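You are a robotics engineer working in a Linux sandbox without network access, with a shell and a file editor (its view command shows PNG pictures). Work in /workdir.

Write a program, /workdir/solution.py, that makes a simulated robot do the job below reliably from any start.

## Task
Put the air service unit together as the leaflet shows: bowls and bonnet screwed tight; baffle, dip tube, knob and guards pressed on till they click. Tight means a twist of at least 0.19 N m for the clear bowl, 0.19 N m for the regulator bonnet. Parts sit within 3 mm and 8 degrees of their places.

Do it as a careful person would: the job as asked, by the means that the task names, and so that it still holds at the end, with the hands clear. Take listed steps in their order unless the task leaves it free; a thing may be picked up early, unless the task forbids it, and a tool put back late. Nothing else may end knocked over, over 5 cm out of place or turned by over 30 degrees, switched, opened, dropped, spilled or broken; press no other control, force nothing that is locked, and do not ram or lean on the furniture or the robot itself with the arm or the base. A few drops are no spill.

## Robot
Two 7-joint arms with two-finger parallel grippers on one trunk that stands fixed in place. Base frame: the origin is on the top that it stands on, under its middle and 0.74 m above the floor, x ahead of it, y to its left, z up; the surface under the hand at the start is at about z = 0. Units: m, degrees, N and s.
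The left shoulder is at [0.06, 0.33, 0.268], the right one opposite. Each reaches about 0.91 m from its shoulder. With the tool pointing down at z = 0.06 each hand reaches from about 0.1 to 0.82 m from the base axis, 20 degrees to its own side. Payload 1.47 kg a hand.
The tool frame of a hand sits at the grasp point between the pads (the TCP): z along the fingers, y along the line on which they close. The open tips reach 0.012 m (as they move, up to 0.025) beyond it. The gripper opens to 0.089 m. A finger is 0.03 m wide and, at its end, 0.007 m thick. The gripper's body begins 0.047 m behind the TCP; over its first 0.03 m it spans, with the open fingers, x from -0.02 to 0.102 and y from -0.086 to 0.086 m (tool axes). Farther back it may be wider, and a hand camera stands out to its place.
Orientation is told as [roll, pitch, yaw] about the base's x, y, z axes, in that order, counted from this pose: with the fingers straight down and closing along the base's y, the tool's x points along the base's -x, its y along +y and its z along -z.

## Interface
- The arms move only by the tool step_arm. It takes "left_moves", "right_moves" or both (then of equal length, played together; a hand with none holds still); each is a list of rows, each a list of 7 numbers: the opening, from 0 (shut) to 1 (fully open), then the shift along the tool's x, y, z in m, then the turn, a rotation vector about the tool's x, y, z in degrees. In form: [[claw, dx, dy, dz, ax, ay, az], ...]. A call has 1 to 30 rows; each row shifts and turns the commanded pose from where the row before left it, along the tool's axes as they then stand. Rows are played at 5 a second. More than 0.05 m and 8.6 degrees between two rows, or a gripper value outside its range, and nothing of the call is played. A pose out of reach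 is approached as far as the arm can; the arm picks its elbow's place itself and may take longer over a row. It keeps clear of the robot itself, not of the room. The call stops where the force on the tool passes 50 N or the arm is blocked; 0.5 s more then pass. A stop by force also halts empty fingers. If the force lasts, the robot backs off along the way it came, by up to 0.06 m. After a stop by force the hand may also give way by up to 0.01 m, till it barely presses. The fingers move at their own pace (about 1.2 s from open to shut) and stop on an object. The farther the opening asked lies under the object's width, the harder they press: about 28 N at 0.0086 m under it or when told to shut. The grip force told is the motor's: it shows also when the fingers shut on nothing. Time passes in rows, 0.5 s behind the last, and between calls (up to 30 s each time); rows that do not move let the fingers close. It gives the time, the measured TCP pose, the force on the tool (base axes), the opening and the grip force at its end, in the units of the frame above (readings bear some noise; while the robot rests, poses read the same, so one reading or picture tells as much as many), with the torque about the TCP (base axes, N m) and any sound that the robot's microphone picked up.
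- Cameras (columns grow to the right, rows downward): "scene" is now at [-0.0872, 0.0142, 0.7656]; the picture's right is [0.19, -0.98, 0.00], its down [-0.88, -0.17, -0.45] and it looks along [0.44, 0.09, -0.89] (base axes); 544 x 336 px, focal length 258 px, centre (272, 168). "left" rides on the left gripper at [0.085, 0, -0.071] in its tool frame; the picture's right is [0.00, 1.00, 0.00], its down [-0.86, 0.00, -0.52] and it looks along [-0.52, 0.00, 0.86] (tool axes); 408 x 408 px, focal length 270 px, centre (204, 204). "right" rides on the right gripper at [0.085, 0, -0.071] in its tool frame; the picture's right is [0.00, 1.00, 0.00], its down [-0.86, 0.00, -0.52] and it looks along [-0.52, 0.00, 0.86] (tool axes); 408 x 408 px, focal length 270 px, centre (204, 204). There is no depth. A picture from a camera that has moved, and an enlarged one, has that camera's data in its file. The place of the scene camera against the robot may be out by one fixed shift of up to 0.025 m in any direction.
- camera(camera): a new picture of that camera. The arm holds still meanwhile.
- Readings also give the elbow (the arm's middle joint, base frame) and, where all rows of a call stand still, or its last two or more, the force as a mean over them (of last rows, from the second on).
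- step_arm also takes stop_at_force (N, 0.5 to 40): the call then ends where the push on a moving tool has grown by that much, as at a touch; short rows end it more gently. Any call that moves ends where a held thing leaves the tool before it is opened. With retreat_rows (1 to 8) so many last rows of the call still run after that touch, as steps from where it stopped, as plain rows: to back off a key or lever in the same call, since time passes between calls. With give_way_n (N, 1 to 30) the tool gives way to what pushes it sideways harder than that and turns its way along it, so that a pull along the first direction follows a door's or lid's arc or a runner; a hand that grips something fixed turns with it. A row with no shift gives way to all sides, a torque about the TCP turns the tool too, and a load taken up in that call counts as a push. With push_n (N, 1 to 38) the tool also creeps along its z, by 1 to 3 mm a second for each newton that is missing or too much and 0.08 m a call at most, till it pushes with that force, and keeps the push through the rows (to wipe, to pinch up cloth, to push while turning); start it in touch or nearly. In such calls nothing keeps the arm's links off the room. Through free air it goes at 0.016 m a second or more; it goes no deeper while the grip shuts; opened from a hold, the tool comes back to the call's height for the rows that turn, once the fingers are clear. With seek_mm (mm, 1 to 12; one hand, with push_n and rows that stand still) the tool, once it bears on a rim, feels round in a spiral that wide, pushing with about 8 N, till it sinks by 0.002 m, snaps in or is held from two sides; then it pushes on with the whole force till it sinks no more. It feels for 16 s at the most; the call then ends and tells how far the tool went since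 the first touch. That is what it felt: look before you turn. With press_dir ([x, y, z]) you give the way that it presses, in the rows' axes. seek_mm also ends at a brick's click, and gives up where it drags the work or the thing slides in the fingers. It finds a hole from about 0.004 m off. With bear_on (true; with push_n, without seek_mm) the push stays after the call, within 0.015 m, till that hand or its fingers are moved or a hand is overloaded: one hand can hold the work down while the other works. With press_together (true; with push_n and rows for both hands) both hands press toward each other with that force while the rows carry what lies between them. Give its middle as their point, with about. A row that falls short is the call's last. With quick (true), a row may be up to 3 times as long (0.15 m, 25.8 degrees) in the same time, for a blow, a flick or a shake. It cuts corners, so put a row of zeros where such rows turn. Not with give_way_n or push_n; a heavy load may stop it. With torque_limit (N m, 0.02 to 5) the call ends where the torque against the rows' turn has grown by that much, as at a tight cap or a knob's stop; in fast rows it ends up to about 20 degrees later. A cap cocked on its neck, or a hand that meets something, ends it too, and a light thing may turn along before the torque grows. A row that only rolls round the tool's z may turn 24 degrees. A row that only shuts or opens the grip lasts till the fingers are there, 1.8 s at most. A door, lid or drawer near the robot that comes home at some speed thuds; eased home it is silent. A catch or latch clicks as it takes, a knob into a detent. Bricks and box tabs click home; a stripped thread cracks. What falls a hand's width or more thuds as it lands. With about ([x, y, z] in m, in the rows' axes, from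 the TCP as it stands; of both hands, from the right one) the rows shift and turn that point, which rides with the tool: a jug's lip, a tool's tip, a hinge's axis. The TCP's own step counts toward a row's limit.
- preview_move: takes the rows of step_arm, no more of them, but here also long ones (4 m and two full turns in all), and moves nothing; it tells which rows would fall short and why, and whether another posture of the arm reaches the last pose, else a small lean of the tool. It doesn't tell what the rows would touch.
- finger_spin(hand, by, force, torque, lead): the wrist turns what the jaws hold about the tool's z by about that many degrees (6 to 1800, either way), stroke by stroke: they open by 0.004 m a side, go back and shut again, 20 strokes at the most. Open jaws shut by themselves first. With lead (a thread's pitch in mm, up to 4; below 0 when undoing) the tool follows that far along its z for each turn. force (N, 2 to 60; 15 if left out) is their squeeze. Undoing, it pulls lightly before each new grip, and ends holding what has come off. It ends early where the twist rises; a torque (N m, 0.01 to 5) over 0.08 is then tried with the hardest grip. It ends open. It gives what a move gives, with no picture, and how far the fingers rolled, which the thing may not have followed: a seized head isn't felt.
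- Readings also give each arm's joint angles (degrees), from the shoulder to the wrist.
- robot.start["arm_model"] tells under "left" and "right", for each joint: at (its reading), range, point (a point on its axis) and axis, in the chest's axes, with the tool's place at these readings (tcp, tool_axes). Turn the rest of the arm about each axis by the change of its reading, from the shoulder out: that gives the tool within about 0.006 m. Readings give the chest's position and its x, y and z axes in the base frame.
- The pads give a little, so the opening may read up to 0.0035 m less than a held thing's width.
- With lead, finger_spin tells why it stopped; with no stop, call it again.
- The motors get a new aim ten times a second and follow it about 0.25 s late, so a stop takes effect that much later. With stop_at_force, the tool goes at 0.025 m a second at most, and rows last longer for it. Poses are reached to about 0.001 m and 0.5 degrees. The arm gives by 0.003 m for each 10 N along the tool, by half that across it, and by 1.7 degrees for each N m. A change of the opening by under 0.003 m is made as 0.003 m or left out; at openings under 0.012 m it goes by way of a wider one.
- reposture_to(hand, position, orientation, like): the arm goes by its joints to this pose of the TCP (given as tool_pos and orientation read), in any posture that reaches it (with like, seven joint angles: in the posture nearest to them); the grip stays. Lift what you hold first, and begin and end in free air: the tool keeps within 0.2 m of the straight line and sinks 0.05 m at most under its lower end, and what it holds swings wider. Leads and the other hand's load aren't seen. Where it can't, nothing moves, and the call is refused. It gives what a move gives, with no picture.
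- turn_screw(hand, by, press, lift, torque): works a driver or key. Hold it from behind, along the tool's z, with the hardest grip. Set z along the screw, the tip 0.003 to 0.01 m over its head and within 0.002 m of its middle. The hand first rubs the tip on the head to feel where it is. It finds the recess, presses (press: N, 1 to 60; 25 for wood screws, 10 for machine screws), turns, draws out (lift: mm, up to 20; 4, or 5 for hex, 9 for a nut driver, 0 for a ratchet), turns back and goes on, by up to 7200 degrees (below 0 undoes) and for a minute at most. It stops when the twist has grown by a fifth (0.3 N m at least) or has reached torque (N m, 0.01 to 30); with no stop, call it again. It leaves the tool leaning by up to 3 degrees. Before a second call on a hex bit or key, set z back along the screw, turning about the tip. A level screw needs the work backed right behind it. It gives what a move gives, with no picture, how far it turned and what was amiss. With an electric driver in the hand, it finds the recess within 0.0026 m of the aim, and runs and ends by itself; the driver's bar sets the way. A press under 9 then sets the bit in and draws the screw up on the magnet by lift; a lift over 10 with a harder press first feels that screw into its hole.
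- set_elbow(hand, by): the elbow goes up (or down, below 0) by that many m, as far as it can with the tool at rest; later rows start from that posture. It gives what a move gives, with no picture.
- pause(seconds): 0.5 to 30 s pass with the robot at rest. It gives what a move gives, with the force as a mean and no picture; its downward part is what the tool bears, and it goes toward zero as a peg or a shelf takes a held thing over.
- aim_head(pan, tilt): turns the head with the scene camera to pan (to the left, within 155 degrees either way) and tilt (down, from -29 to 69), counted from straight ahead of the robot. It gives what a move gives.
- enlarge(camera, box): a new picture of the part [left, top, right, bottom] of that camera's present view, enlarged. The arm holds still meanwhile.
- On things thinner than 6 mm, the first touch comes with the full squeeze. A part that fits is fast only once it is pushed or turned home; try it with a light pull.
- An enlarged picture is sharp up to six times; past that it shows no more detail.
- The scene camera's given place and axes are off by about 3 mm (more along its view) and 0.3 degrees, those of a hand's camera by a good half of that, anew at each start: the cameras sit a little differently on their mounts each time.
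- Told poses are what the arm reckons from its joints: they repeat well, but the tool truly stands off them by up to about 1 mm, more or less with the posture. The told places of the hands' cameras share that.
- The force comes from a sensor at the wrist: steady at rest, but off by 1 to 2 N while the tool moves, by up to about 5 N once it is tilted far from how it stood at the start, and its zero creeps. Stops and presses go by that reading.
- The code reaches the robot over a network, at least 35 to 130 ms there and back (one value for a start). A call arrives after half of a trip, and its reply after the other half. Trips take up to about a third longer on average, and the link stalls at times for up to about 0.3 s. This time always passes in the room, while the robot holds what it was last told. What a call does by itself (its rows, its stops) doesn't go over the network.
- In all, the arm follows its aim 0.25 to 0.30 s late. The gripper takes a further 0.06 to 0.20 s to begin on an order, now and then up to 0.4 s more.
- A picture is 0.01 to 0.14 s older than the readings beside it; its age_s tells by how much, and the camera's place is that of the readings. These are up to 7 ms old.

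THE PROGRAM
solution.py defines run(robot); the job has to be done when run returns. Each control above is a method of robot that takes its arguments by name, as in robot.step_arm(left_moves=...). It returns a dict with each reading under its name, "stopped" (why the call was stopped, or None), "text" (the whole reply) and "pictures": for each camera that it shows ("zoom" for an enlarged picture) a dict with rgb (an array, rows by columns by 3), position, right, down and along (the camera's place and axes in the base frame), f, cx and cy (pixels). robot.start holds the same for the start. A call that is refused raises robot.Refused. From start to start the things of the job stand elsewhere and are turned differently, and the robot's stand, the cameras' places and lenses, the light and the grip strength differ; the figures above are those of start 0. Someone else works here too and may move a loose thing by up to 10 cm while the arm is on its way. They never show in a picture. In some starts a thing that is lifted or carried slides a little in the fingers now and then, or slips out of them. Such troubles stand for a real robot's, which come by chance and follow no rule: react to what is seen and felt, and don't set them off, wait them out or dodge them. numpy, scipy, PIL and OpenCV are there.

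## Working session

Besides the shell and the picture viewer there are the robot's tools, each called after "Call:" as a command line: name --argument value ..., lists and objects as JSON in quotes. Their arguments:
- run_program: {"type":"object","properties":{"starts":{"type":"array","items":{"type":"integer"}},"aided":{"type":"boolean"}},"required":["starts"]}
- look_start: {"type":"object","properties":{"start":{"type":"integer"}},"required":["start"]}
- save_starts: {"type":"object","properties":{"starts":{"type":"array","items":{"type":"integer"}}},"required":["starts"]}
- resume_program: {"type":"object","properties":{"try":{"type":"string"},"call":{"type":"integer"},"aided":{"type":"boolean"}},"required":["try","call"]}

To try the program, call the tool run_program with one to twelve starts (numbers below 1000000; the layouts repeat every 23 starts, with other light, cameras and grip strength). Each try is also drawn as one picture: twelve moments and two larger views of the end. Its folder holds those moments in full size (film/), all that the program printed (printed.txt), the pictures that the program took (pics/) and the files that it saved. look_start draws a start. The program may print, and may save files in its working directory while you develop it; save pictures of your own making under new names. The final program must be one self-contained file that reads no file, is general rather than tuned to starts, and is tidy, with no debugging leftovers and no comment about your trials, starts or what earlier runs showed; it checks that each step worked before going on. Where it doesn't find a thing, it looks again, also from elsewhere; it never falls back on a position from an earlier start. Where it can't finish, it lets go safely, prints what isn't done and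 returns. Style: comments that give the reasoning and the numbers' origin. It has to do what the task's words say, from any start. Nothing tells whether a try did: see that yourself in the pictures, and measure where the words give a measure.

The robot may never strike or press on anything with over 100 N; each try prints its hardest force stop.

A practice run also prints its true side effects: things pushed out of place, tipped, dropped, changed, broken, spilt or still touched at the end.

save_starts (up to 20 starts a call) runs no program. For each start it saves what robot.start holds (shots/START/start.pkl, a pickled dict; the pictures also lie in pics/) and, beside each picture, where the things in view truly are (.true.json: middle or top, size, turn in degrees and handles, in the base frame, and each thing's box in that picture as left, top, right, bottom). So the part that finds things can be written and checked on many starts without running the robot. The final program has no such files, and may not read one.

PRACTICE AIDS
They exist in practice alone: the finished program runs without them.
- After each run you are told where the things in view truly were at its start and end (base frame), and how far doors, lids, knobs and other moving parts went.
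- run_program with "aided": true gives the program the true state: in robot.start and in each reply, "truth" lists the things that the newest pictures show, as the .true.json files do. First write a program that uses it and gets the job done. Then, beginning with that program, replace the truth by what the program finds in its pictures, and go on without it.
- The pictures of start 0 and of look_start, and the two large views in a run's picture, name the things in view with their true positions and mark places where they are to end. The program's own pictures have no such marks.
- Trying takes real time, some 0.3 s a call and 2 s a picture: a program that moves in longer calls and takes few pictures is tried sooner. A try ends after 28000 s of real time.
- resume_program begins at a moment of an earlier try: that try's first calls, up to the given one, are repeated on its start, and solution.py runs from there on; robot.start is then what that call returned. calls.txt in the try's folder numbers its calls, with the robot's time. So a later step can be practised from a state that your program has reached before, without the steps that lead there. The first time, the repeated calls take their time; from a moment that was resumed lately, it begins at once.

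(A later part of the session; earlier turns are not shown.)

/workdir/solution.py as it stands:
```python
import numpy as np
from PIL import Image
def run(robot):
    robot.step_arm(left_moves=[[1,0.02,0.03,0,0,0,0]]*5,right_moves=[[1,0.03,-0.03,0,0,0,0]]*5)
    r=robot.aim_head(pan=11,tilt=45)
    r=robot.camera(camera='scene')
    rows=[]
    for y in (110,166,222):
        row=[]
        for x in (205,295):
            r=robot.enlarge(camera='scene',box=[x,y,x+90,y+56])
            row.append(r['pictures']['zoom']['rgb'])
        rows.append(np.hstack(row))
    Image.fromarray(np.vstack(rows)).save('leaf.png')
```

View /workdir/pics/m0.png

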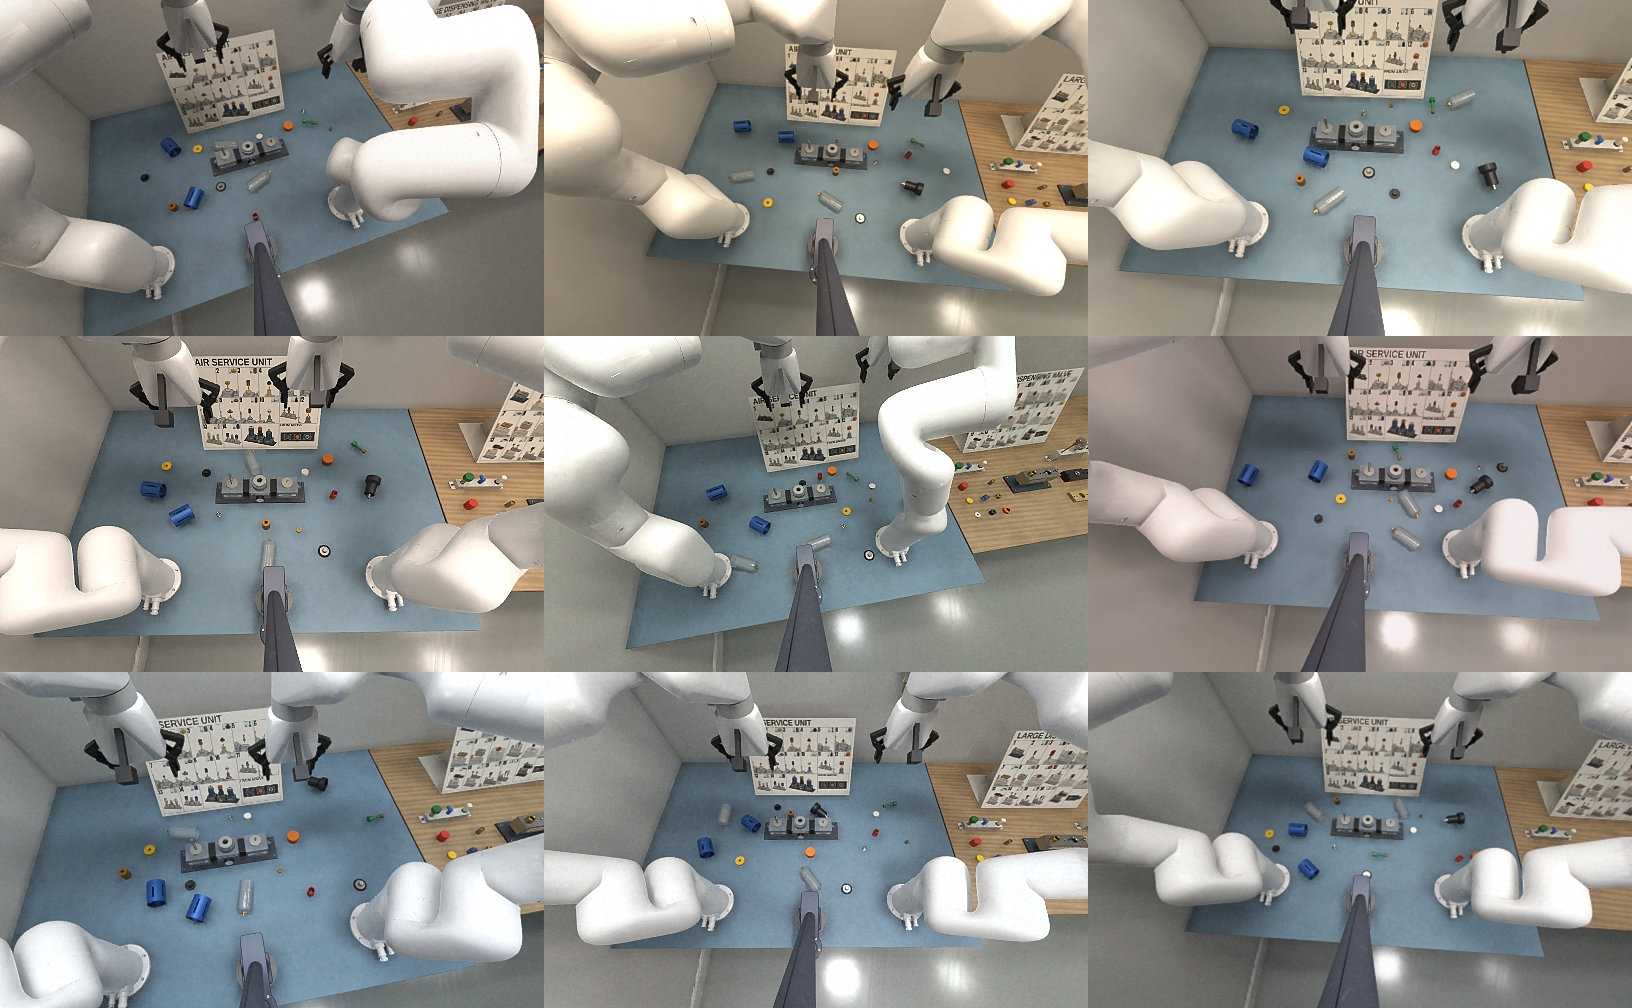

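View /workdir/pics/m1.png

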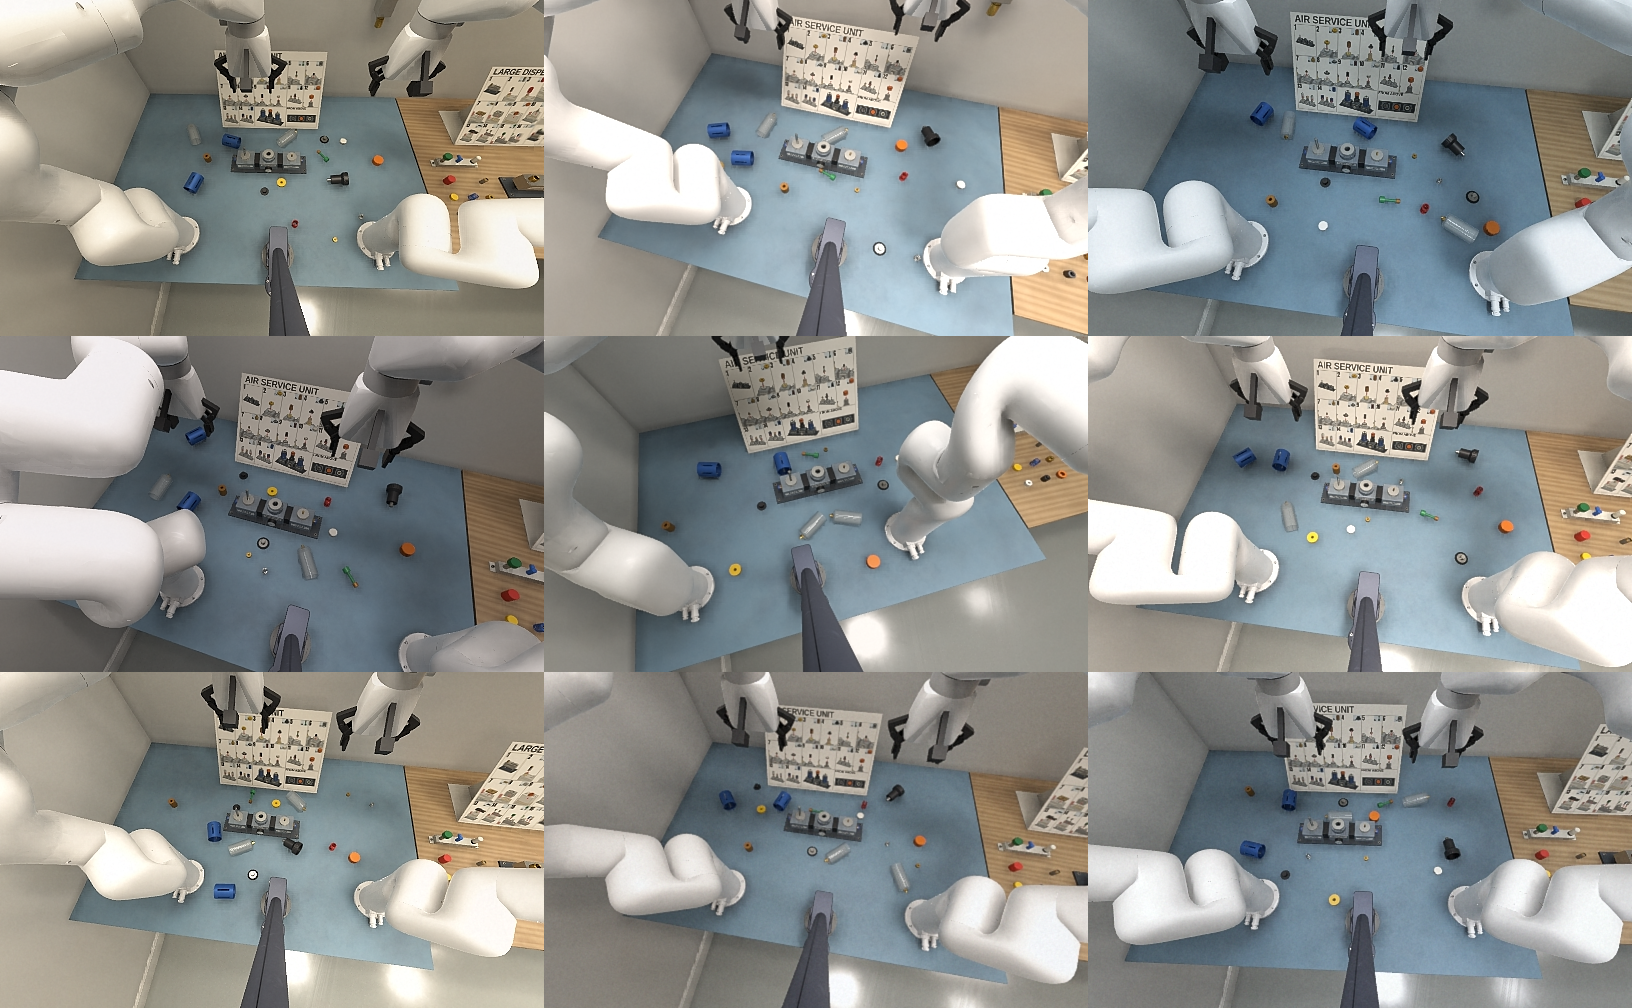

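```bash
cd /workdir; python3 - <<'EOF'
import json,collections,numpy as np
D=collections.defaultdict(list)
for s in range(20):
    seen={}
    for c in ('scene','left','right'):
        for x in json.load(open(f'shots/{s}/pics/000_{c}.true.json'))['things']:
            seen[(x['name'],tuple(x['centre']))]=x
    for x in seen.values(): D[x['name']].append(x['centre']+[x['yaw'],x['tilt']]+x['size'])
for k,v in D.items():
    v=np.array(v); print(k,len(v),'x',v[:,0].min(),v[:,0].max(),'y',v[:,1].min(),v[:,1].max(),'z',set(v[:,2].tolist()),'tilt',set(v[:,4].tolist()), 'yaw',v[:,3].min(),v[:,3].max(), set(map(tuple,v[:,5:].tolist())))
EOF
mkdir -p dev; cat > dev/base.py <<'EOF'
import math
import numpy as np
import cv2
from scipy.spatial.transform import Rotation as Rot

DOWN = np.diag([-1.0, 1.0, -1.0])
UP = np.array([0.0, 0.0, 1.0])
GAP_MAX = 0.089

def unit(v):
    v = np.asarray(v, float)
    return v / np.linalg.norm(v)

def rot(axis, deg):
    return Rot.from_rotvec(unit(axis) * math.radians(deg)).as_matrix()

def from_rpy(rpy):
    return Rot.from_euler('xyz', rpy, degrees=True).as_matrix() @ DOWN

def to_rpy(R):
    return [float(a) for a in Rot.from_matrix(R @ DOWN.T).as_euler('xyz', degrees=True)]

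class Hand:
    def __init__(self, robot, side):
        self.robot, self.side = robot, side
        self.r = robot.start
        self.claw = 1.0
    @property
    def p(self): return np.array(self.r[self.side + '_tool_pos'], float)
    @property
    def R(self): return from_rpy(self.r[self.side + '_orientation'])
    @property
    def q(self): return np.array(self.r[self.side + '_joint angles'], float)
    def rows(self, p0, R0, p1, R1, step=0.04, turn=8.0):
        w = Rot.from_matrix(R0.T @ R1).as_rotvec(degrees=True)
        n = max(1, math.ceil(np.linalg.norm(p1 - p0) / step), math.ceil(np.linalg.norm(w) / turn))
        out, R = [], R0
        dR = Rot.from_rotvec(w / n, degrees=True).as_matrix()
        for _ in range(n):
            out.append([self.claw] + (R.T @ (p1 - p0) / n).tolist() + (w / n).tolist())
            R = R @ dR
        return out
    def play(self, rows, **kw):
        for i in range(0, len(rows), 30):
            self.r = self.robot.step_arm(**{self.side + '_moves': rows[i:i + 30]}, **kw)
            if self.r['stopped']: break
        return self.r
    def move(self, p, R=None, step=0.04, turn=8.0, **kw):
        R = self.R if R is None else R
        return self.play(self.rows(self.p, self.R, np.array(p, float), R, step, turn), **kw)
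    def grip(self, gap, **kw):
        self.claw = float(np.clip(gap / GAP_MAX, 0, 1))
        return self.play([[self.claw, 0, 0, 0, 0, 0, 0]], **kw)
    def jump(self, p, R, like=None):
        kw = {} if like is None else {'like': [float(a) for a in like]}
        self.r = self.robot.reposture_to(hand=self.side, position=[float(a) for a in p], orientation=to_rpy(R), **kw)
        return self.r
    def brief(self, tag=''):
        r, s = self.r, self.side
        print(tag, r['clock'], r[s + '_tool_pos'], r[s + '_orientation'], 'F', r[s + '_force'], 'M', r[s + '_moment'], 'gap', r[s + '_finger_gap'], r[s + '_grip_force'], 'q', r[s + '_joint angles'], r['stopped'], extra(r))

def extra(r):
    return [l for l in r['text'].split('\n') if not l.startswith(('left_', 'right_', 'chest', 'head', 'clock'))]

def project(pic, P):
    d = np.asarray(P, float) - np.array(pic['position'])
    z = d @ np.array(pic['along'])
    return np.stack([pic['cx'] + pic['f'] * (d @ np.array(pic['right'])) / z, pic['cy'] + pic['f'] * (d @ np.array(pic['down'])) / z], -1)

def zoom_at(robot, cam, pic, P, half):
    u, v = project(pic, P)
    h, w = pic['rgb'].shape[:2]
    hx = half * w / h
    u = float(np.clip(u, hx, w - hx)); v = float(np.clip(v, half, h - half))
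    return robot.enlarge(camera=cam, box=[int(u - hx), int(v - half), int(u + hx), int(v + half)])['pictures']['zoom']
EOF
cat > dev/e1.py <<'EOF'
import time
from PIL import Image
def run(robot):
    L, Rr = Hand(robot, 'left'), Hand(robot, 'right')
    t=time.time()
    Rr.move([0.35,-0.4,0.35], DOWN); Rr.brief('park'); print(list(Rr.r['pictures']), time.time()-t)
    # leaflet close-ups
    L.move([0.40,0.165,0.30], DOWN); L.brief('a')
    L.move([0.42,0.165,0.25], rot([0,1,0],-10)@DOWN); L.brief('b')
    pic=robot.camera(camera='left')['pictures']['left']
    print(time.time()-t)
    L.move([0.35,0.30,0.30], DOWN)
    things={'ring':[0.286,0.38,0.005],'pspring':[0.278,0.201,0.008],'baffle':[0.364,0.392,0.009],'elem':[0.205,0.468,0.017],'guard':[0.237,0.297,0.026],'bowl':[0.235,0.109,0.022],'dip':[0.462,0.136,0.009],'button':[0.274,0.043,0.006]}
    for k,c in things.items():
        c=np.array(c)
        L.move(c+[0.0,0,0.13], DOWN); L.brief(k)
        pic=robot.camera(camera='left')['pictures']['left']
        z=zoom_at(robot,'left',pic,c,{'guard':70,'bowl':85,'dip':55}.get(k,34))
        Image.fromarray(z['rgb']).save(k+'.png')
        L.move(c+[0,0,0.2], DOWN)
    for k,c in {'filter':[0.36,0.235,0.06],'reg':[0.35,0.135,0.06],'oiler':[0.34,0.035,0.06]}.items():
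        c=np.array(c)
        L.move(c+[0.0,0,0.13], DOWN); L.brief(k)
        pic=robot.camera(camera='left')['pictures']['left']
        z=zoom_at(robot,'left',pic,c,70)
        Image.fromarray(z['rgb']).save(k+'.png')
    L.move([0.35,0.4,0.35], DOWN)
    things={'dia':[0.434,-0.113,0.01],'mspring':[0.255,-0.09,0.018],'poppet':[0.34,-0.265,0.009],'bonnet':[0.582,-0.138,0.021],'knob':[0.094,-0.085,0.011]}
    for k,c in things.items():
        c=np.array(c)
        Rr.move(c+[0.0,0,0.2], DOWN) if k!='knob' else Rr.move(c+[0.1,0,0.2], DOWN)
        Rr.move(c+[0.0,0,0.13], DOWN) if k!='knob' else None
        Rr.brief(k)
        pic=robot.camera(camera='right')['pictures']['right']
        z=zoom_at(robot,'right',pic,c,{'bonnet':70}.get(k,34))
        Image.fromarray(z['rgb']).save(k+'.png')
        Rr.move(Rr.p+[0,0,0.1], DOWN)
    print(time.time()-t)
EOF
cat dev/base.py dev/e1.py > solution.py
```

```text
swirl ring 18 x 0.065 0.457 y -0.187 0.387 z {0.005} tilt {0.0} yaw -178.0 136.0 {(0.034, 0.034, 0.01)}
poppet spring 13 x 0.089 0.49 y -0.546 0.201 z {0.008} tilt {0.0} yaw -129.0 173.0 {(0.015, 0.015, 0.015)}
regulator diaphragm 20 x 0.024 0.476 y -0.515 0.148 z {0.01} tilt {0.0} yaw -176.0 117.0 {(0.04, 0.04, 0.019)}
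main spring 20 x 0.105 0.489 y -0.367 -0.014 z {0.018} tilt {0.0} yaw -172.0 152.0 {(0.021, 0.021, 0.036)}
spring button 19 x 0.135 0.481 y -0.476 0.13 z {0.006} tilt {0.0} yaw -161.0 156.0 {(0.026, 0.026, 0.011)}
filter baffle 19 x 0.142 0.5 y -0.083 0.392 z {0.009} tilt {0.0} yaw -151.0 178.0 {(0.032, 0.032, 0.017)}
clear bowl 40 x 0.063 0.513 y -0.294 0.544 z {0.022} tilt {90.0} yaw -173.0 180.0 {(0.044, 0.044, 0.099)}
bowl guard 40 x 0.023 0.59 y -0.009 0.532 z {0.026} tilt {90.0} yaw -177.0 172.0 {(0.051, 0.051, 0.064)}
regulator bonnet 18 x 0.224 0.582 y -0.561 -0.032 z {0.021} tilt {100.0} yaw -164.0 178.0 {(0.05, 0.05, 0.076)}
regulator knob 20 x -0.005 0.573 y -0.438 0.002 z {0.011} tilt {0.0} yaw -171.0 176.0 {(0.038, 0.038, 0.022)}
dip tube 20 x 0.185 0.532 y -0.465 0.152 z {0.009} tilt {94.0} yaw -180.0 176.0 {(0.02, 0.02, 0.06)}
leaflet 19 x 0.556 0.627 y -0.141 0.165 z {0.133} tilt {0.0} yaw -90.0 -88.0 {(0.42, 0.193, 0.265)}
filter element 19 x 0.154 0.463 y -0.032 0.5 z {0.017} tilt {0.0} yaw -119.0 171.0 {(0.026, 0.026, 0.034)}
brass poppet 14 x 0.196 0.49 y -0.414 0.177 z {0.009} tilt {0.0} yaw -131.0 177.0 {(0.015, 0.015, 0.018)}
stroke adjuster 1 x 0.318 0.318 y -0.795 -0.795 z {0.036} tilt {0.0} yaw -90.0 -90.0 {(0.028, 0.028, 0.052)}
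```

Call:
run_program --starts '[0]'

```text
start 0: the program ran to its end; ended at 63 s after 71 calls; force stops 0; side effects: none; picture: runs/004_start0/film.png
truly, at the start (base frame, m): swirl ring middle [0.286, 0.38, 0.005], turned 99.0 degrees; poppet spring middle [0.278, 0.201, 0.008], turned -73.0 degrees; regulator diaphragm middle [0.434, -0.113, 0.01], turned 49.0 degrees; main spring middle [0.255, -0.09, 0.018], turned 69.0 degrees; spring button middle [0.274, 0.043, 0.006], turned -44.0 degrees; filter baffle middle [0.364, 0.392, 0.009], turned 163.0 degrees; clear bowl middle [0.235, 0.109, 0.022], turned -171.0 degrees; bowl guard middle [0.394, 0.494, 0.026], turned -119.0 degrees; clear bowl middle [0.101, 0.158, 0.022], turned 54.0 degrees; bowl guard middle [0.237, 0.297, 0.026], turned -9.0 degrees; regulator bonnet middle [0.582, -0.138, 0.021], turned -88.0 degrees; regulator knob middle [0.094, -0.085, 0.011], turned -171.0 degrees; dip tube middle [0.462, 0.136, 0.009], turned 97.0 degrees; leaflet middle [0.61, 0.165, 0.133], turned -90.0 degrees
truly, at the end (base frame, m): swirl ring middle [0.286, 0.38, 0.005], turned 99.0 degrees; poppet spring middle [0.278, 0.201, 0.008], turned -73.0 degrees; brass poppet middle [0.34, -0.265, 0.009], turned -104.0 degrees; regulator diaphragm middle [0.434, -0.113, 0.01], turned 49.0 degrees; main spring middle [0.255, -0.09, 0.018], turned 69.0 degrees; spring button middle [0.274, 0.043, 0.006], turned -44.0 degrees; filter baffle middle [0.364, 0.392, 0.009], turned 163.0 degrees; clear bowl middle [0.235, 0.109, 0.022], turned -171.0 degrees; bowl guard middle [0.394, 0.494, 0.026], turned -119.0 degrees; clear bowl middle [0.101, 0.158, 0.022], turned 54.0 degrees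; bowl guard middle [0.237, 0.297, 0.026], turned -9.0 degrees; regulator bonnet middle [0.582, -0.138, 0.021], turned -88.0 degrees; regulator knob middle [0.094, -0.085, 0.011], turned -171.0 degrees; dip tube middle [0.462, 0.136, 0.009], turned 97.0 degrees; leaflet middle [0.61, 0.165, 0.133], turned -90.0 degrees
far as the arm can: row 1 (row 1: the arm would meet the robot's body; short by 0.036 m and 0.0 degrees)", "left joints allow a turn about the tool's z of: [50.0, 0.0]"]
dip 26.3 [0.4627, 0.1357, 0.1379] [0.2, 0.5, 0.2] F [0.2, -0.2, 0.4] M [0.03, 0.03, 0.01] gap 0.0889 0.0 q [124.7, -27.4, -94.2, 127.5, -33.5, 55.9, -129.2] None ["left joints allow a turn about the tool's z of: [60.0, -320.0]"]
button 29.3 [0.2744, 0.0423, 0.136] [0.2, -0.1, 0.1] F [-0.3, 0.0, 0.6] M [0.0, -0.04, 0.0] gap 0.0889 0.0 q [111.9, -24.6, -57.8, 146.2, -27.3, 50.9, -105.3] None ["left joints allow a turn about the tool's z of: [90.0, -300.0]"]
filter 33.0 [0.3596, 0.2336, 0.1897] [0.1, 0.0, 0.1] F [-0.5, 0.0, 0.1] M [-0.01, -0.07, 0.0] gap 0.0889 0.1 q [83.7, -53.9, -55.5, 146.7, -43.4, 76.1, -124.1] None ["left joints allow a turn about the tool's z of: [70.0, -360.0]"]
reg 35.2 [0.3501, 0.1359, 0.1902] [0.0, 0.0, 0.1] F [-0.1, -0.3, -0.2] M [0.06, -0.01, 0.0] gap 0.0889 0.0 q [99.1, -41.5, -57.6, 141.8, -37.1, 68.4, -115.0] None ["left joints allow a turn about the tool's z of: [80.0, -320.0]"]
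oiler 36.5 [0.3395, 0.0353, 0.1907] [0.1, 0.1, -0.3] F [-0.5, -0.1, 0.1] M [-0.01, -0.06, 0.0] gap 0.0889 0.0 q [119.7, -26.6, -67.2, 132.2, -27.9, 62.0, -111.5] None ["left joints allow a turn about the tool's z of: [90.0, -300.0]"]
dia 44.2 [0.4341, -0.1123, 0.1398] [0.0, 0.2, 0.1] F [-0.3, -0.2, 0.0] M [0.03, -0.05, 0.0] gap 0.0889 0.1 q [47.4, 0.0, -17.2, 132.4, 0.2, 47.7, -150.1] None ["right joints allow a turn about the tool's z of: [320.0, -20.0]"]
mspring 48.1 [0.2542, -0.0901, 0.1483] [-0.2, 0.3, 0.1] F [-0.2, 0.0, -0.1] M [0.0, -0.02, 0.0] gap 0.0889 0.0 q [54.9, -25.5, -4.0, 155.2, -2.1, 50.6, -127.3] None ["right joints allow a turn about the tool's z of: [350.0, -100.0]"]
poppet 52.0 [0.3395, -0.2641, 0.1386] [0.0, 0.2, 0.1] F [-0.4, -0.2, 0.4] M [0.02, -0.03, 0.0] gap 0.0889 0.0 q [41.3, -33.2, -28.9, 159.4, -19.6, 52.3, -151.3] None ["right joints allow a turn about the tool's z of: [360.0, -60.0]"]
bonnet 57.9 [0.581, -0.1367, 0.1506] [0.0, 0.0, 0.1] F [-0.1, 0.2, 0.1] M [-0.02, -0.01, 0.0] gap 0.0889 0.1 q [46.1, 23.2, -29.4, 103.0, 13.3, 57.2, -168.6] None ["right joints allow a turn about the tool's z of: [360.0, -10.0]"]
knob 61.9 [0.1945, -0.0847, 0.2121] [0.1, -0.1, 0.0] F [0.1, -0.2, 0.2] M [0.02, 0.04, 0.01] gap 0.0889 0.1 q [64.4, -38.4, -2.7, 152.9, -1.9, 65.4, -117.0] None ["right joints allow a turn about the tool's z of: [350.0, -130.0]"]
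83.7509491443634
```

```bash
cd /workdir; head -12 runs/004_start0/printed.txt | cut -c1-420; cat > dev/mont.py <<'EOF'
import sys
from PIL import Image, ImageDraw
out, cols, size = sys.argv[1], int(sys.argv[2]), int(sys.argv[3])
fs = sys.argv[4:]
ims=[Image.open(f).convert('RGB') for f in fs]
h=int(size*ims[0].height/ims[0].width)
W=Image.new('RGB',(cols*size,((len(ims)+cols-1)//cols)*h))
for k,im in enumerate(ims):
    s=min(size/im.width,h/im.height)
    im=im.resize((int(im.width*s),int(im.height*s)),Image.LANCZOS)
    ImageDraw.Draw(im).text((3,3),fs[k].split('/')[-1][:-4],fill=(255,0,255))
    W.paste(im,((k%cols)*size,(k//cols)*h))
W.save(out)
EOF
cd runs/004_start0; python3 ../../dev/mont.py ../../pics/a.png 4 408 ring.png pspring.png baffle.png elem.png guard.png bowl.png dip.png button.png filter.png reg.png oiler.png dia.png mspring.png poppet.png bonnet.png knob.png
```

```text
park 3.1 [0.3506, -0.3992, 0.3505] [-0.1, -0.1, 0.0] F [0.0, 0.1, 0.0] M [-0.02, 0.01, 0.01] gap 0.0889 0.1 q [24.5, -40.0, -25.0, 127.3, -15.9, 89.8, -175.2] None ["right joints allow a turn about the tool's z of: [360.0, -70.0]"]
[] 2.699692726135254
a 4.5 [0.4, 0.1642, 0.3001] [0.2, 0.1, 0.1] F [0.1, 0.1, 0.4] M [-0.02, 0.0, 0.01] gap 0.0889 0.0 q [65.4, -23.8, -32.7, 124.2, -13.0, 76.6, -141.9] None ["left joints allow a turn about the tool's z of: [80.0, -330.0]"]
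b 5.5 [0.4196, 0.165, 0.2498] [-0.1, -9.9, -0.3] F [0.1, 0.5, -0.4] M [-0.09, 0.0, -0.01] gap 0.0889 0.1 q [62.2, -25.8, -31.4, 136.7, -21.5, 58.8, -137.7] None ["left joints allow a turn about the tool's z of: [70.0, -360.0]"]
5.753109693527222
ring 8.5 [0.2847, 0.3806, 0.135] [-0.1, 0.5, -0.4] F [0.2, -0.2, 0.1] M [0.02, 0.02, 0.0] gap 0.0889 0.1 q [35.0, -62.9, -48.5, 166.1, -44.1, 72.9, -156.3] None ["left joints allow a turn about the tool's z of: [40.0, -360.0]"]
pspring 11.4 [0.2776, 0.2015, 0.138] [0.3, 0.0, 0.1] F [-0.3, -0.2, 0.2] M [0.03, -0.04, 0.0] gap 0.0889 0.1 q [57.2, -42.9, -28.1, 164.9, -22.8, 56.8, -131.0] None ["left joints allow a turn about the tool's z of: [80.0, -360.0]"]
baffle 15.1 [0.365, 0.3904, 0.1401] [0.1, 0.1, 0.0] F [-0.1, -0.5, 0.1] M [0.07, -0.01, 0.01] gap 0.0889 0.1 q [47.0, -42.8, -56.9, 153.2, -40.8, 61.0, -158.5] None ["left joints allow a turn about the tool's z of: [30.0, -360.0]"]
elem 18.6 [0.2046, 0.4676, 0.1465] [-0.3, -0.3, 0.0] F [-0.1, -0.4, 0.4] M [0.07, -0.01, 0.01] gap 0.0889 0.1 q [16.9, -91.1, -52.3, 167.3, -53.0, 98.4, -173.2] None ["left joints allow a turn about the tool's z of: [10.0, -360.0]"]
guard 21.0 [0.2191, 0.3944, 0.1902] [0.2, 0.3, 0.1] F [0.1, -0.1, -0.4] M [0.02, 0.02, 0.0] gap 0.0889 0.1 q [32.9, -88.0, -37.1, 165.5, -37.8, 99.9, -155.9] None ["left hand out of reach, approached as far as the arm can: row 3 (row 3: the arm would meet the robot's body; short by 0.031 m and 0.0 degrees)", "left joints allow a turn about the tool's z of: [50.0, 0.0]"]
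bowl 22.7 [0.2192, 0.3946, 0.1904] [0.0, 0.2, 0.1] F [0.0, 0.0, -0.3] M [0.0, 0.0, 0.0] gap 0.0889 0.1 q [32.8, -88.1, -37.2, 165.5, -37.8, 99.9, -155.9] None ["left hand out of reach, approached as far as the arm can: row 1 (row 1: the arm would meet the robot's body; short by 0.036 m and 0.0 degrees)", "left joints allow a turn about the tool's z of: [50.0, 0.0]"]
dip 26.3 [0.4627, 0.1357, 0.1379] [0.2, 0.5, 0.2] F [0.2, -0.2, 0.4] M [0.03, 0.03, 0.01] gap 0.0889 0.0 q [124.7, -27.4, -94.2, 127.5, -33.5, 55.9, -129.2] None ["left joints allow a turn about the tool's z of: [60.0, -320.0]"]
```

View /workdir/pics/a.png

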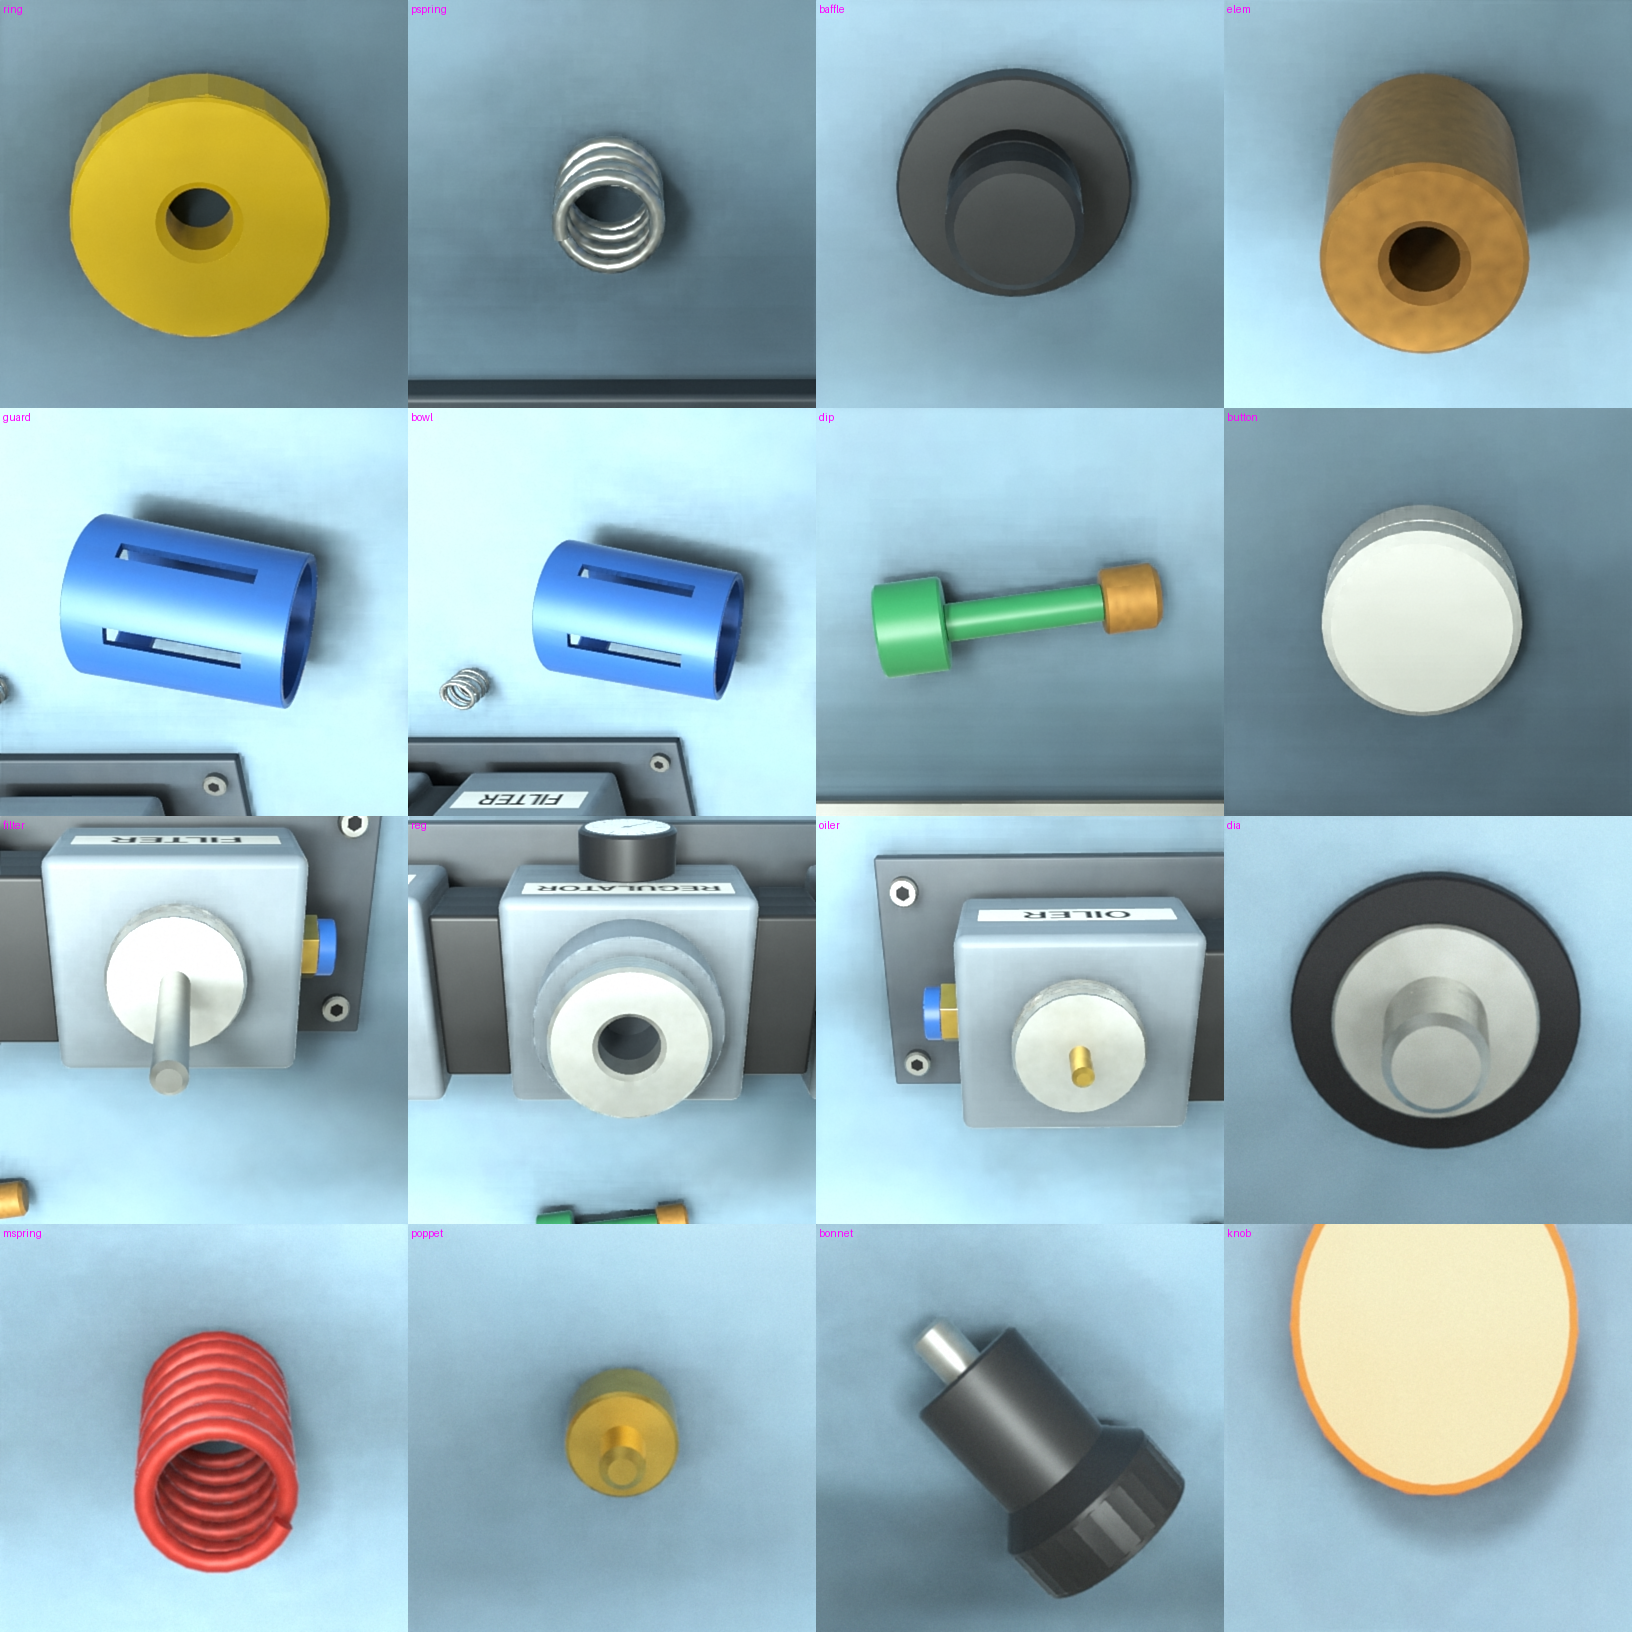

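```bash
cd /workdir; cat > dev/ortho.py <<'EOF'
import pickle,sys,numpy as np,cv2,json
sys.path.insert(0,'dev')
from base import project
from PIL import Image
tiles=[]
for s in [int(a) for a in sys.argv[1:]]:
    st=pickle.load(open(f'shots/{s}/start.pkl','rb')); pic=st['pictures']['scene']
    xs=np.arange(1.0,-0.3,-0.004); ys=np.arange(1.0,-0.9,-0.004)
    X,Y=np.meshgrid(xs,ys,indexing='ij'); P=np.stack([X,Y,0*X],-1)
    uv=project(pic,P).astype(np.float32)
    im=cv2.remap(pic['rgb'],uv[...,0]-.5,uv[...,1]-.5,cv2.INTER_LINEAR)
    for x in np.arange(-0.2,1.0,0.2): 
        r=int(round((1.0-x)/0.004)); im[r,::4]=(255,0,0); cv2.putText(im,'%.1f'%x,(0,r),0,0.35,(255,255,0))
    for y in np.arange(-0.8,1.0,0.2): 
        c=int(round((1.0-y)/0.004)); im[::4,c]=(255,0,0); cv2.putText(im,'%.1f'%y,(c,10),0,0.35,(255,255,0))
    tiles.append(im)
rows=[np.hstack(tiles[i:i+3]) for i in range(0,len(tiles),3)]
Image.fromarray(np.vstack(rows)).save('pics/a.png')
EOF
python3 dev/ortho.py 0 1 2 5 8 13 14 16 18
```

```text
(no output)
```

View /workdir/pics/a.png

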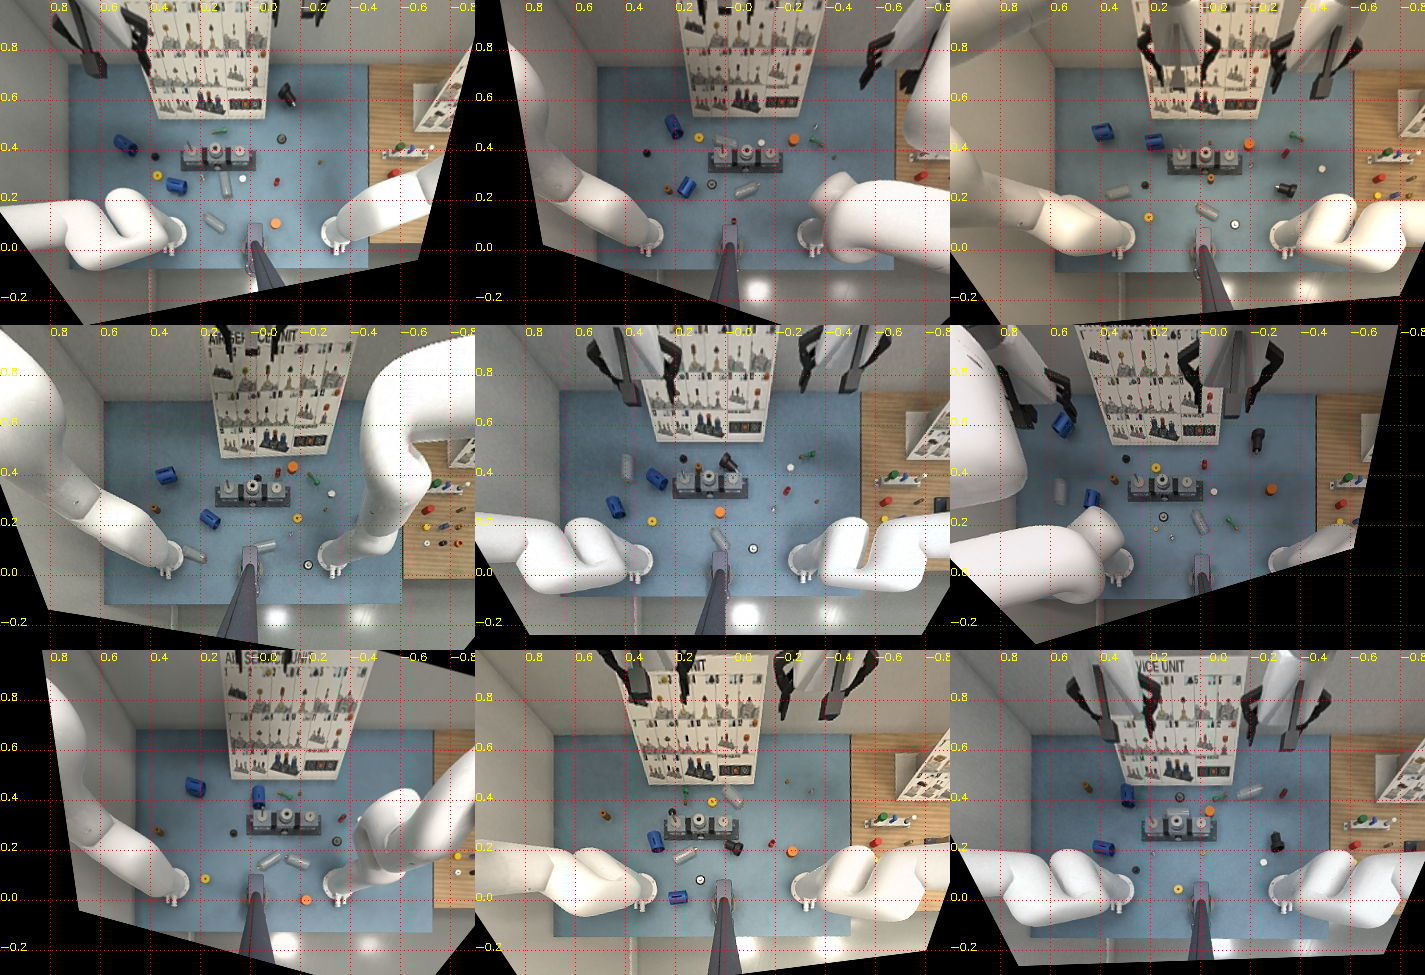

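```bash
cd /workdir; cat > dev/kin0.py <<'EOF'

def rodrigues(axis, ang):
    K = np.array([[0, -axis[2], axis[1]], [axis[2], 0, -axis[0]], [-axis[1], axis[0], 0]])
    return np.eye(3) + np.sin(ang)[:, None, None] * K + (1 - np.cos(ang))[:, None, None] * (K @ K)

class Chain:
    def __init__(self, start, side):
        m = start['arm_model'][side]
        C, c = np.array(start['chest axes']).T, np.array(start['chest position'])
        self.at = np.array(m['at']); self.lo, self.hi = np.array(m['range']).T
        self.pt = np.array(m['point']) @ C.T + c
        self.ax = np.array([unit(a) for a in m['axis']]) @ C.T
        self.tcp = C @ np.array(m['tcp']) + c
        self.R = C @ np.array(m['tool_axes']).T
        self.sign = -1 if side == 'left' else 1
    def fk(self, Q):
        Q = np.atleast_2d(Q); n = len(Q)
        R, t = np.tile(np.eye(3), (n, 1, 1)), np.zeros((n, 3))
        P, A = np.empty((n, 7, 3)), np.empty((n, 7, 3))
        for j in range(7):
            P[:, j] = R @ self.pt[j] + t; A[:, j] = R @ self.ax[j]
            R = R @ rodrigues(self.ax[j], np.radians(Q[:, j] - self.at[j]))
            t = P[:, j] - R @ self.pt[j]
        return P, A, R @ self.tcp + t, R @ self.R
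    def ik(self, p, R, Q, free=(0, 1, 3, 4, 5, 6), iters=40):
        Q = np.array(Q, float); free = list(free)
        for _ in range(iters):
            P, A, t, T = self.fk(Q)
            e = np.hstack([p - t, 0.3 * Rot.from_matrix(R @ T.transpose(0, 2, 1)).as_rotvec()])
            J = np.concatenate([np.cross(A, t[:, None] - P), 0.3 * A], 2).transpose(0, 2, 1)[:, :, free]
            d = (J.transpose(0, 2, 1) @ np.linalg.solve(J @ J.transpose(0, 2, 1) + 2e-4 * np.eye(6), e[..., None]))[..., 0]
            d *= np.minimum(1, 0.5 / (np.abs(d).max(1, keepdims=True) + 1e-9))
            Q[:, free] += np.degrees(d)
            Q[:, [0, 4, 6]] = (Q[:, [0, 4, 6]] + 180) % 360 - 180
        ok = (np.linalg.norm(e, axis=1) < 1e-3) & (Q > self.lo + 3).all(1) & (Q < self.hi - 3).all(1)
        return Q, ok
    def postures(self, p, R, swings=(0, -30, 30, -60, 60)):
        d = p - 0.25 * R[:, 2] - self.pt[0]
        az = self.sign * math.degrees(math.atan2(d[1], d[0]))
        seeds = [[az - s, -10, s, 120, w, 70, 0] for s in swings for w in (0, -70, 70)]
        Q, ok = self.ik(p, R, seeds)
        return Q[ok]

CAM_POS = np.array([0.085, 0, -0.071]); CAM_AX = np.array([[0, 1, 0], [-0.855, 0, -0.518], [-0.518, 0, 0.855]]).T
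def view_pose(target, along, right, dist):
    a = unit(along); r = unit(np.array(right) - np.dot(right, a) * a)
    C = np.stack([r, np.cross(a, r), a], 1)
    R = Rot.from_matrix(C @ np.linalg.inv(CAM_AX)).as_matrix()
    return np.array(target) - dist * a - R @ CAM_POS, R
def tool(z, x):
    z = unit(z); x = unit(np.array(x) - np.dot(x, z) * z)
    return np.stack([x, np.cross(z, x), z], 1)
def goto(h, ch, p, R):
    Q = ch.postures(np.array(p), R)
    c = np.abs(Q[:, 2]) + 0.5 * np.abs(Q[:, 4]) + 0.1 * np.abs(Q - h.q).sum(1)
    for i in np.argsort(c):
        try:
            h.jump(p, R, Q[i]); print('like', np.round(Q[i], 1)); return True
        except h.robot.Refused as e:
            print('refused', np.round(Q[i]), e)
    return False
import pickle
def save(name, pic):
    from PIL import Image
    Image.fromarray(pic['rgb']).save(name + '.png'); pickle.dump(pic, open(name + '.pkl', 'wb'))
EOF
cat > dev/e2.py <<'EOF'
def run(robot):
    L, Rr = Hand(robot, 'left'), Hand(robot, 'right')
    CL, CR = Chain(robot.start,'left'), Chain(robot.start,'right')
    def shot(h,name,P=None,half=68):
        pic=robot.camera(camera=h.side)['pictures'][h.side]
        save(name, pic if P is None else zoom_at(robot,h.side,pic,P,half))
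    goto(Rr,CR,[0.35,-0.35,0.3],tool([0,0,-1],[1,0,0])); Rr.brief('r')
    goto(L,CL,[0.35,0.3,0.3],tool([0,0,-1],[1,0,0])); L.brief('l')
    # fingertip reach vs opening
    Rr.move([0.42,-0.33,0.05])
    for g in (0.089,0.07,0.05,0.035,0.02,0.01,0.0):
        Rr.grip(g)
        Rr.move([0.42,-0.33,0.03]); Rr.move([0.42,-0.33,0.0],step=0.002,stop_at_force=3); Rr.brief('touch %g'%g)
        Rr.move([0.42,-0.33,0.04])
    Rr.grip(0.089); Rr.move([0.42,-0.33,0.3])
    # gripper geometry: right hand looks at the left gripper
    tcp=np.array([0.36,0.12,0.27])
    goto(Rr,CR,*view_pose(tcp+[0,0,0.08],[0,1,0],[1,0,0],0.36)); Rr.brief('view')
    goto(L,CL,tcp,tool([0,0,-1],[1,0,0])); L.brief('side'); shot(Rr,'g_side')
    shot(Rr,'g_sidez',tcp+[0.02,0,0.04],80)
    goto(L,CL,tcp,tool([0,0,-1],[0,1,0])); L.brief('back'); shot(Rr,'g_back')
    for g in (0.089,0.06,0.035,0.01):
        L.grip(g); L.brief('g'); shot(Rr,'g_back%02d'%(g*1000),tcp+[0,0,0.04],80)
    L.grip(0.089)
    goto(L,CL,[0.35,0.4,0.3],tool([0,0,-1],[1,0,0])); L.brief('l')
    goto(Rr,CR,*view_pose([0,0.05,0.25],[-1,0.5,-0.2],[0,1,0],0.6)); Rr.brief('view'); shot(Rr,'mast1')
    goto(Rr,CR,*view_pose([0,0,0.25],[-0.5,1,-0.3],[1,0,0],0.45)); Rr.brief('view'); shot(Rr,'mast2')
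    goto(Rr,CR,[0.35,-0.35,0.3],tool([0,0,-1],[1,0,0]))
    # leaflet
    goto(L,CL,*view_pose([0.56,0.165,0.12],[1,0,-0.6],[0,-1,0],0.33)); L.brief('leaf'); shot(L,'leaf')
    for i in range(3):
        for j in range(5):
            x,y=25+j*72,70+i*72
            save('lf%d%d'%(i,j),robot.enlarge(camera='left',box=[x,y,x+72,y+72])['pictures']['zoom'])
    # body from several sides
    for k,(a,r) in enumerate([([1,0,-0.5],[0,-1,0]),([0,0,-1],[0,-1,0]),([0,-1,-0.8],[-1,0,0]),([0.7,-0.7,-0.9],[-1,-1,0])]):
        goto(L,CL,*view_pose([0.355,0.135,0.06],a,r,0.27)); L.brief('body'); shot(L,'body%d'%k)
        for n,y in (('f',0.235),('r',0.137),('o',0.04)):
            shot(L,'body%d%s'%(k,n),[0.355,y,0.07],55)
EOF
cat dev/base.py dev/kin0.py dev/e2.py > solution.py
```

```text
(no output)
```

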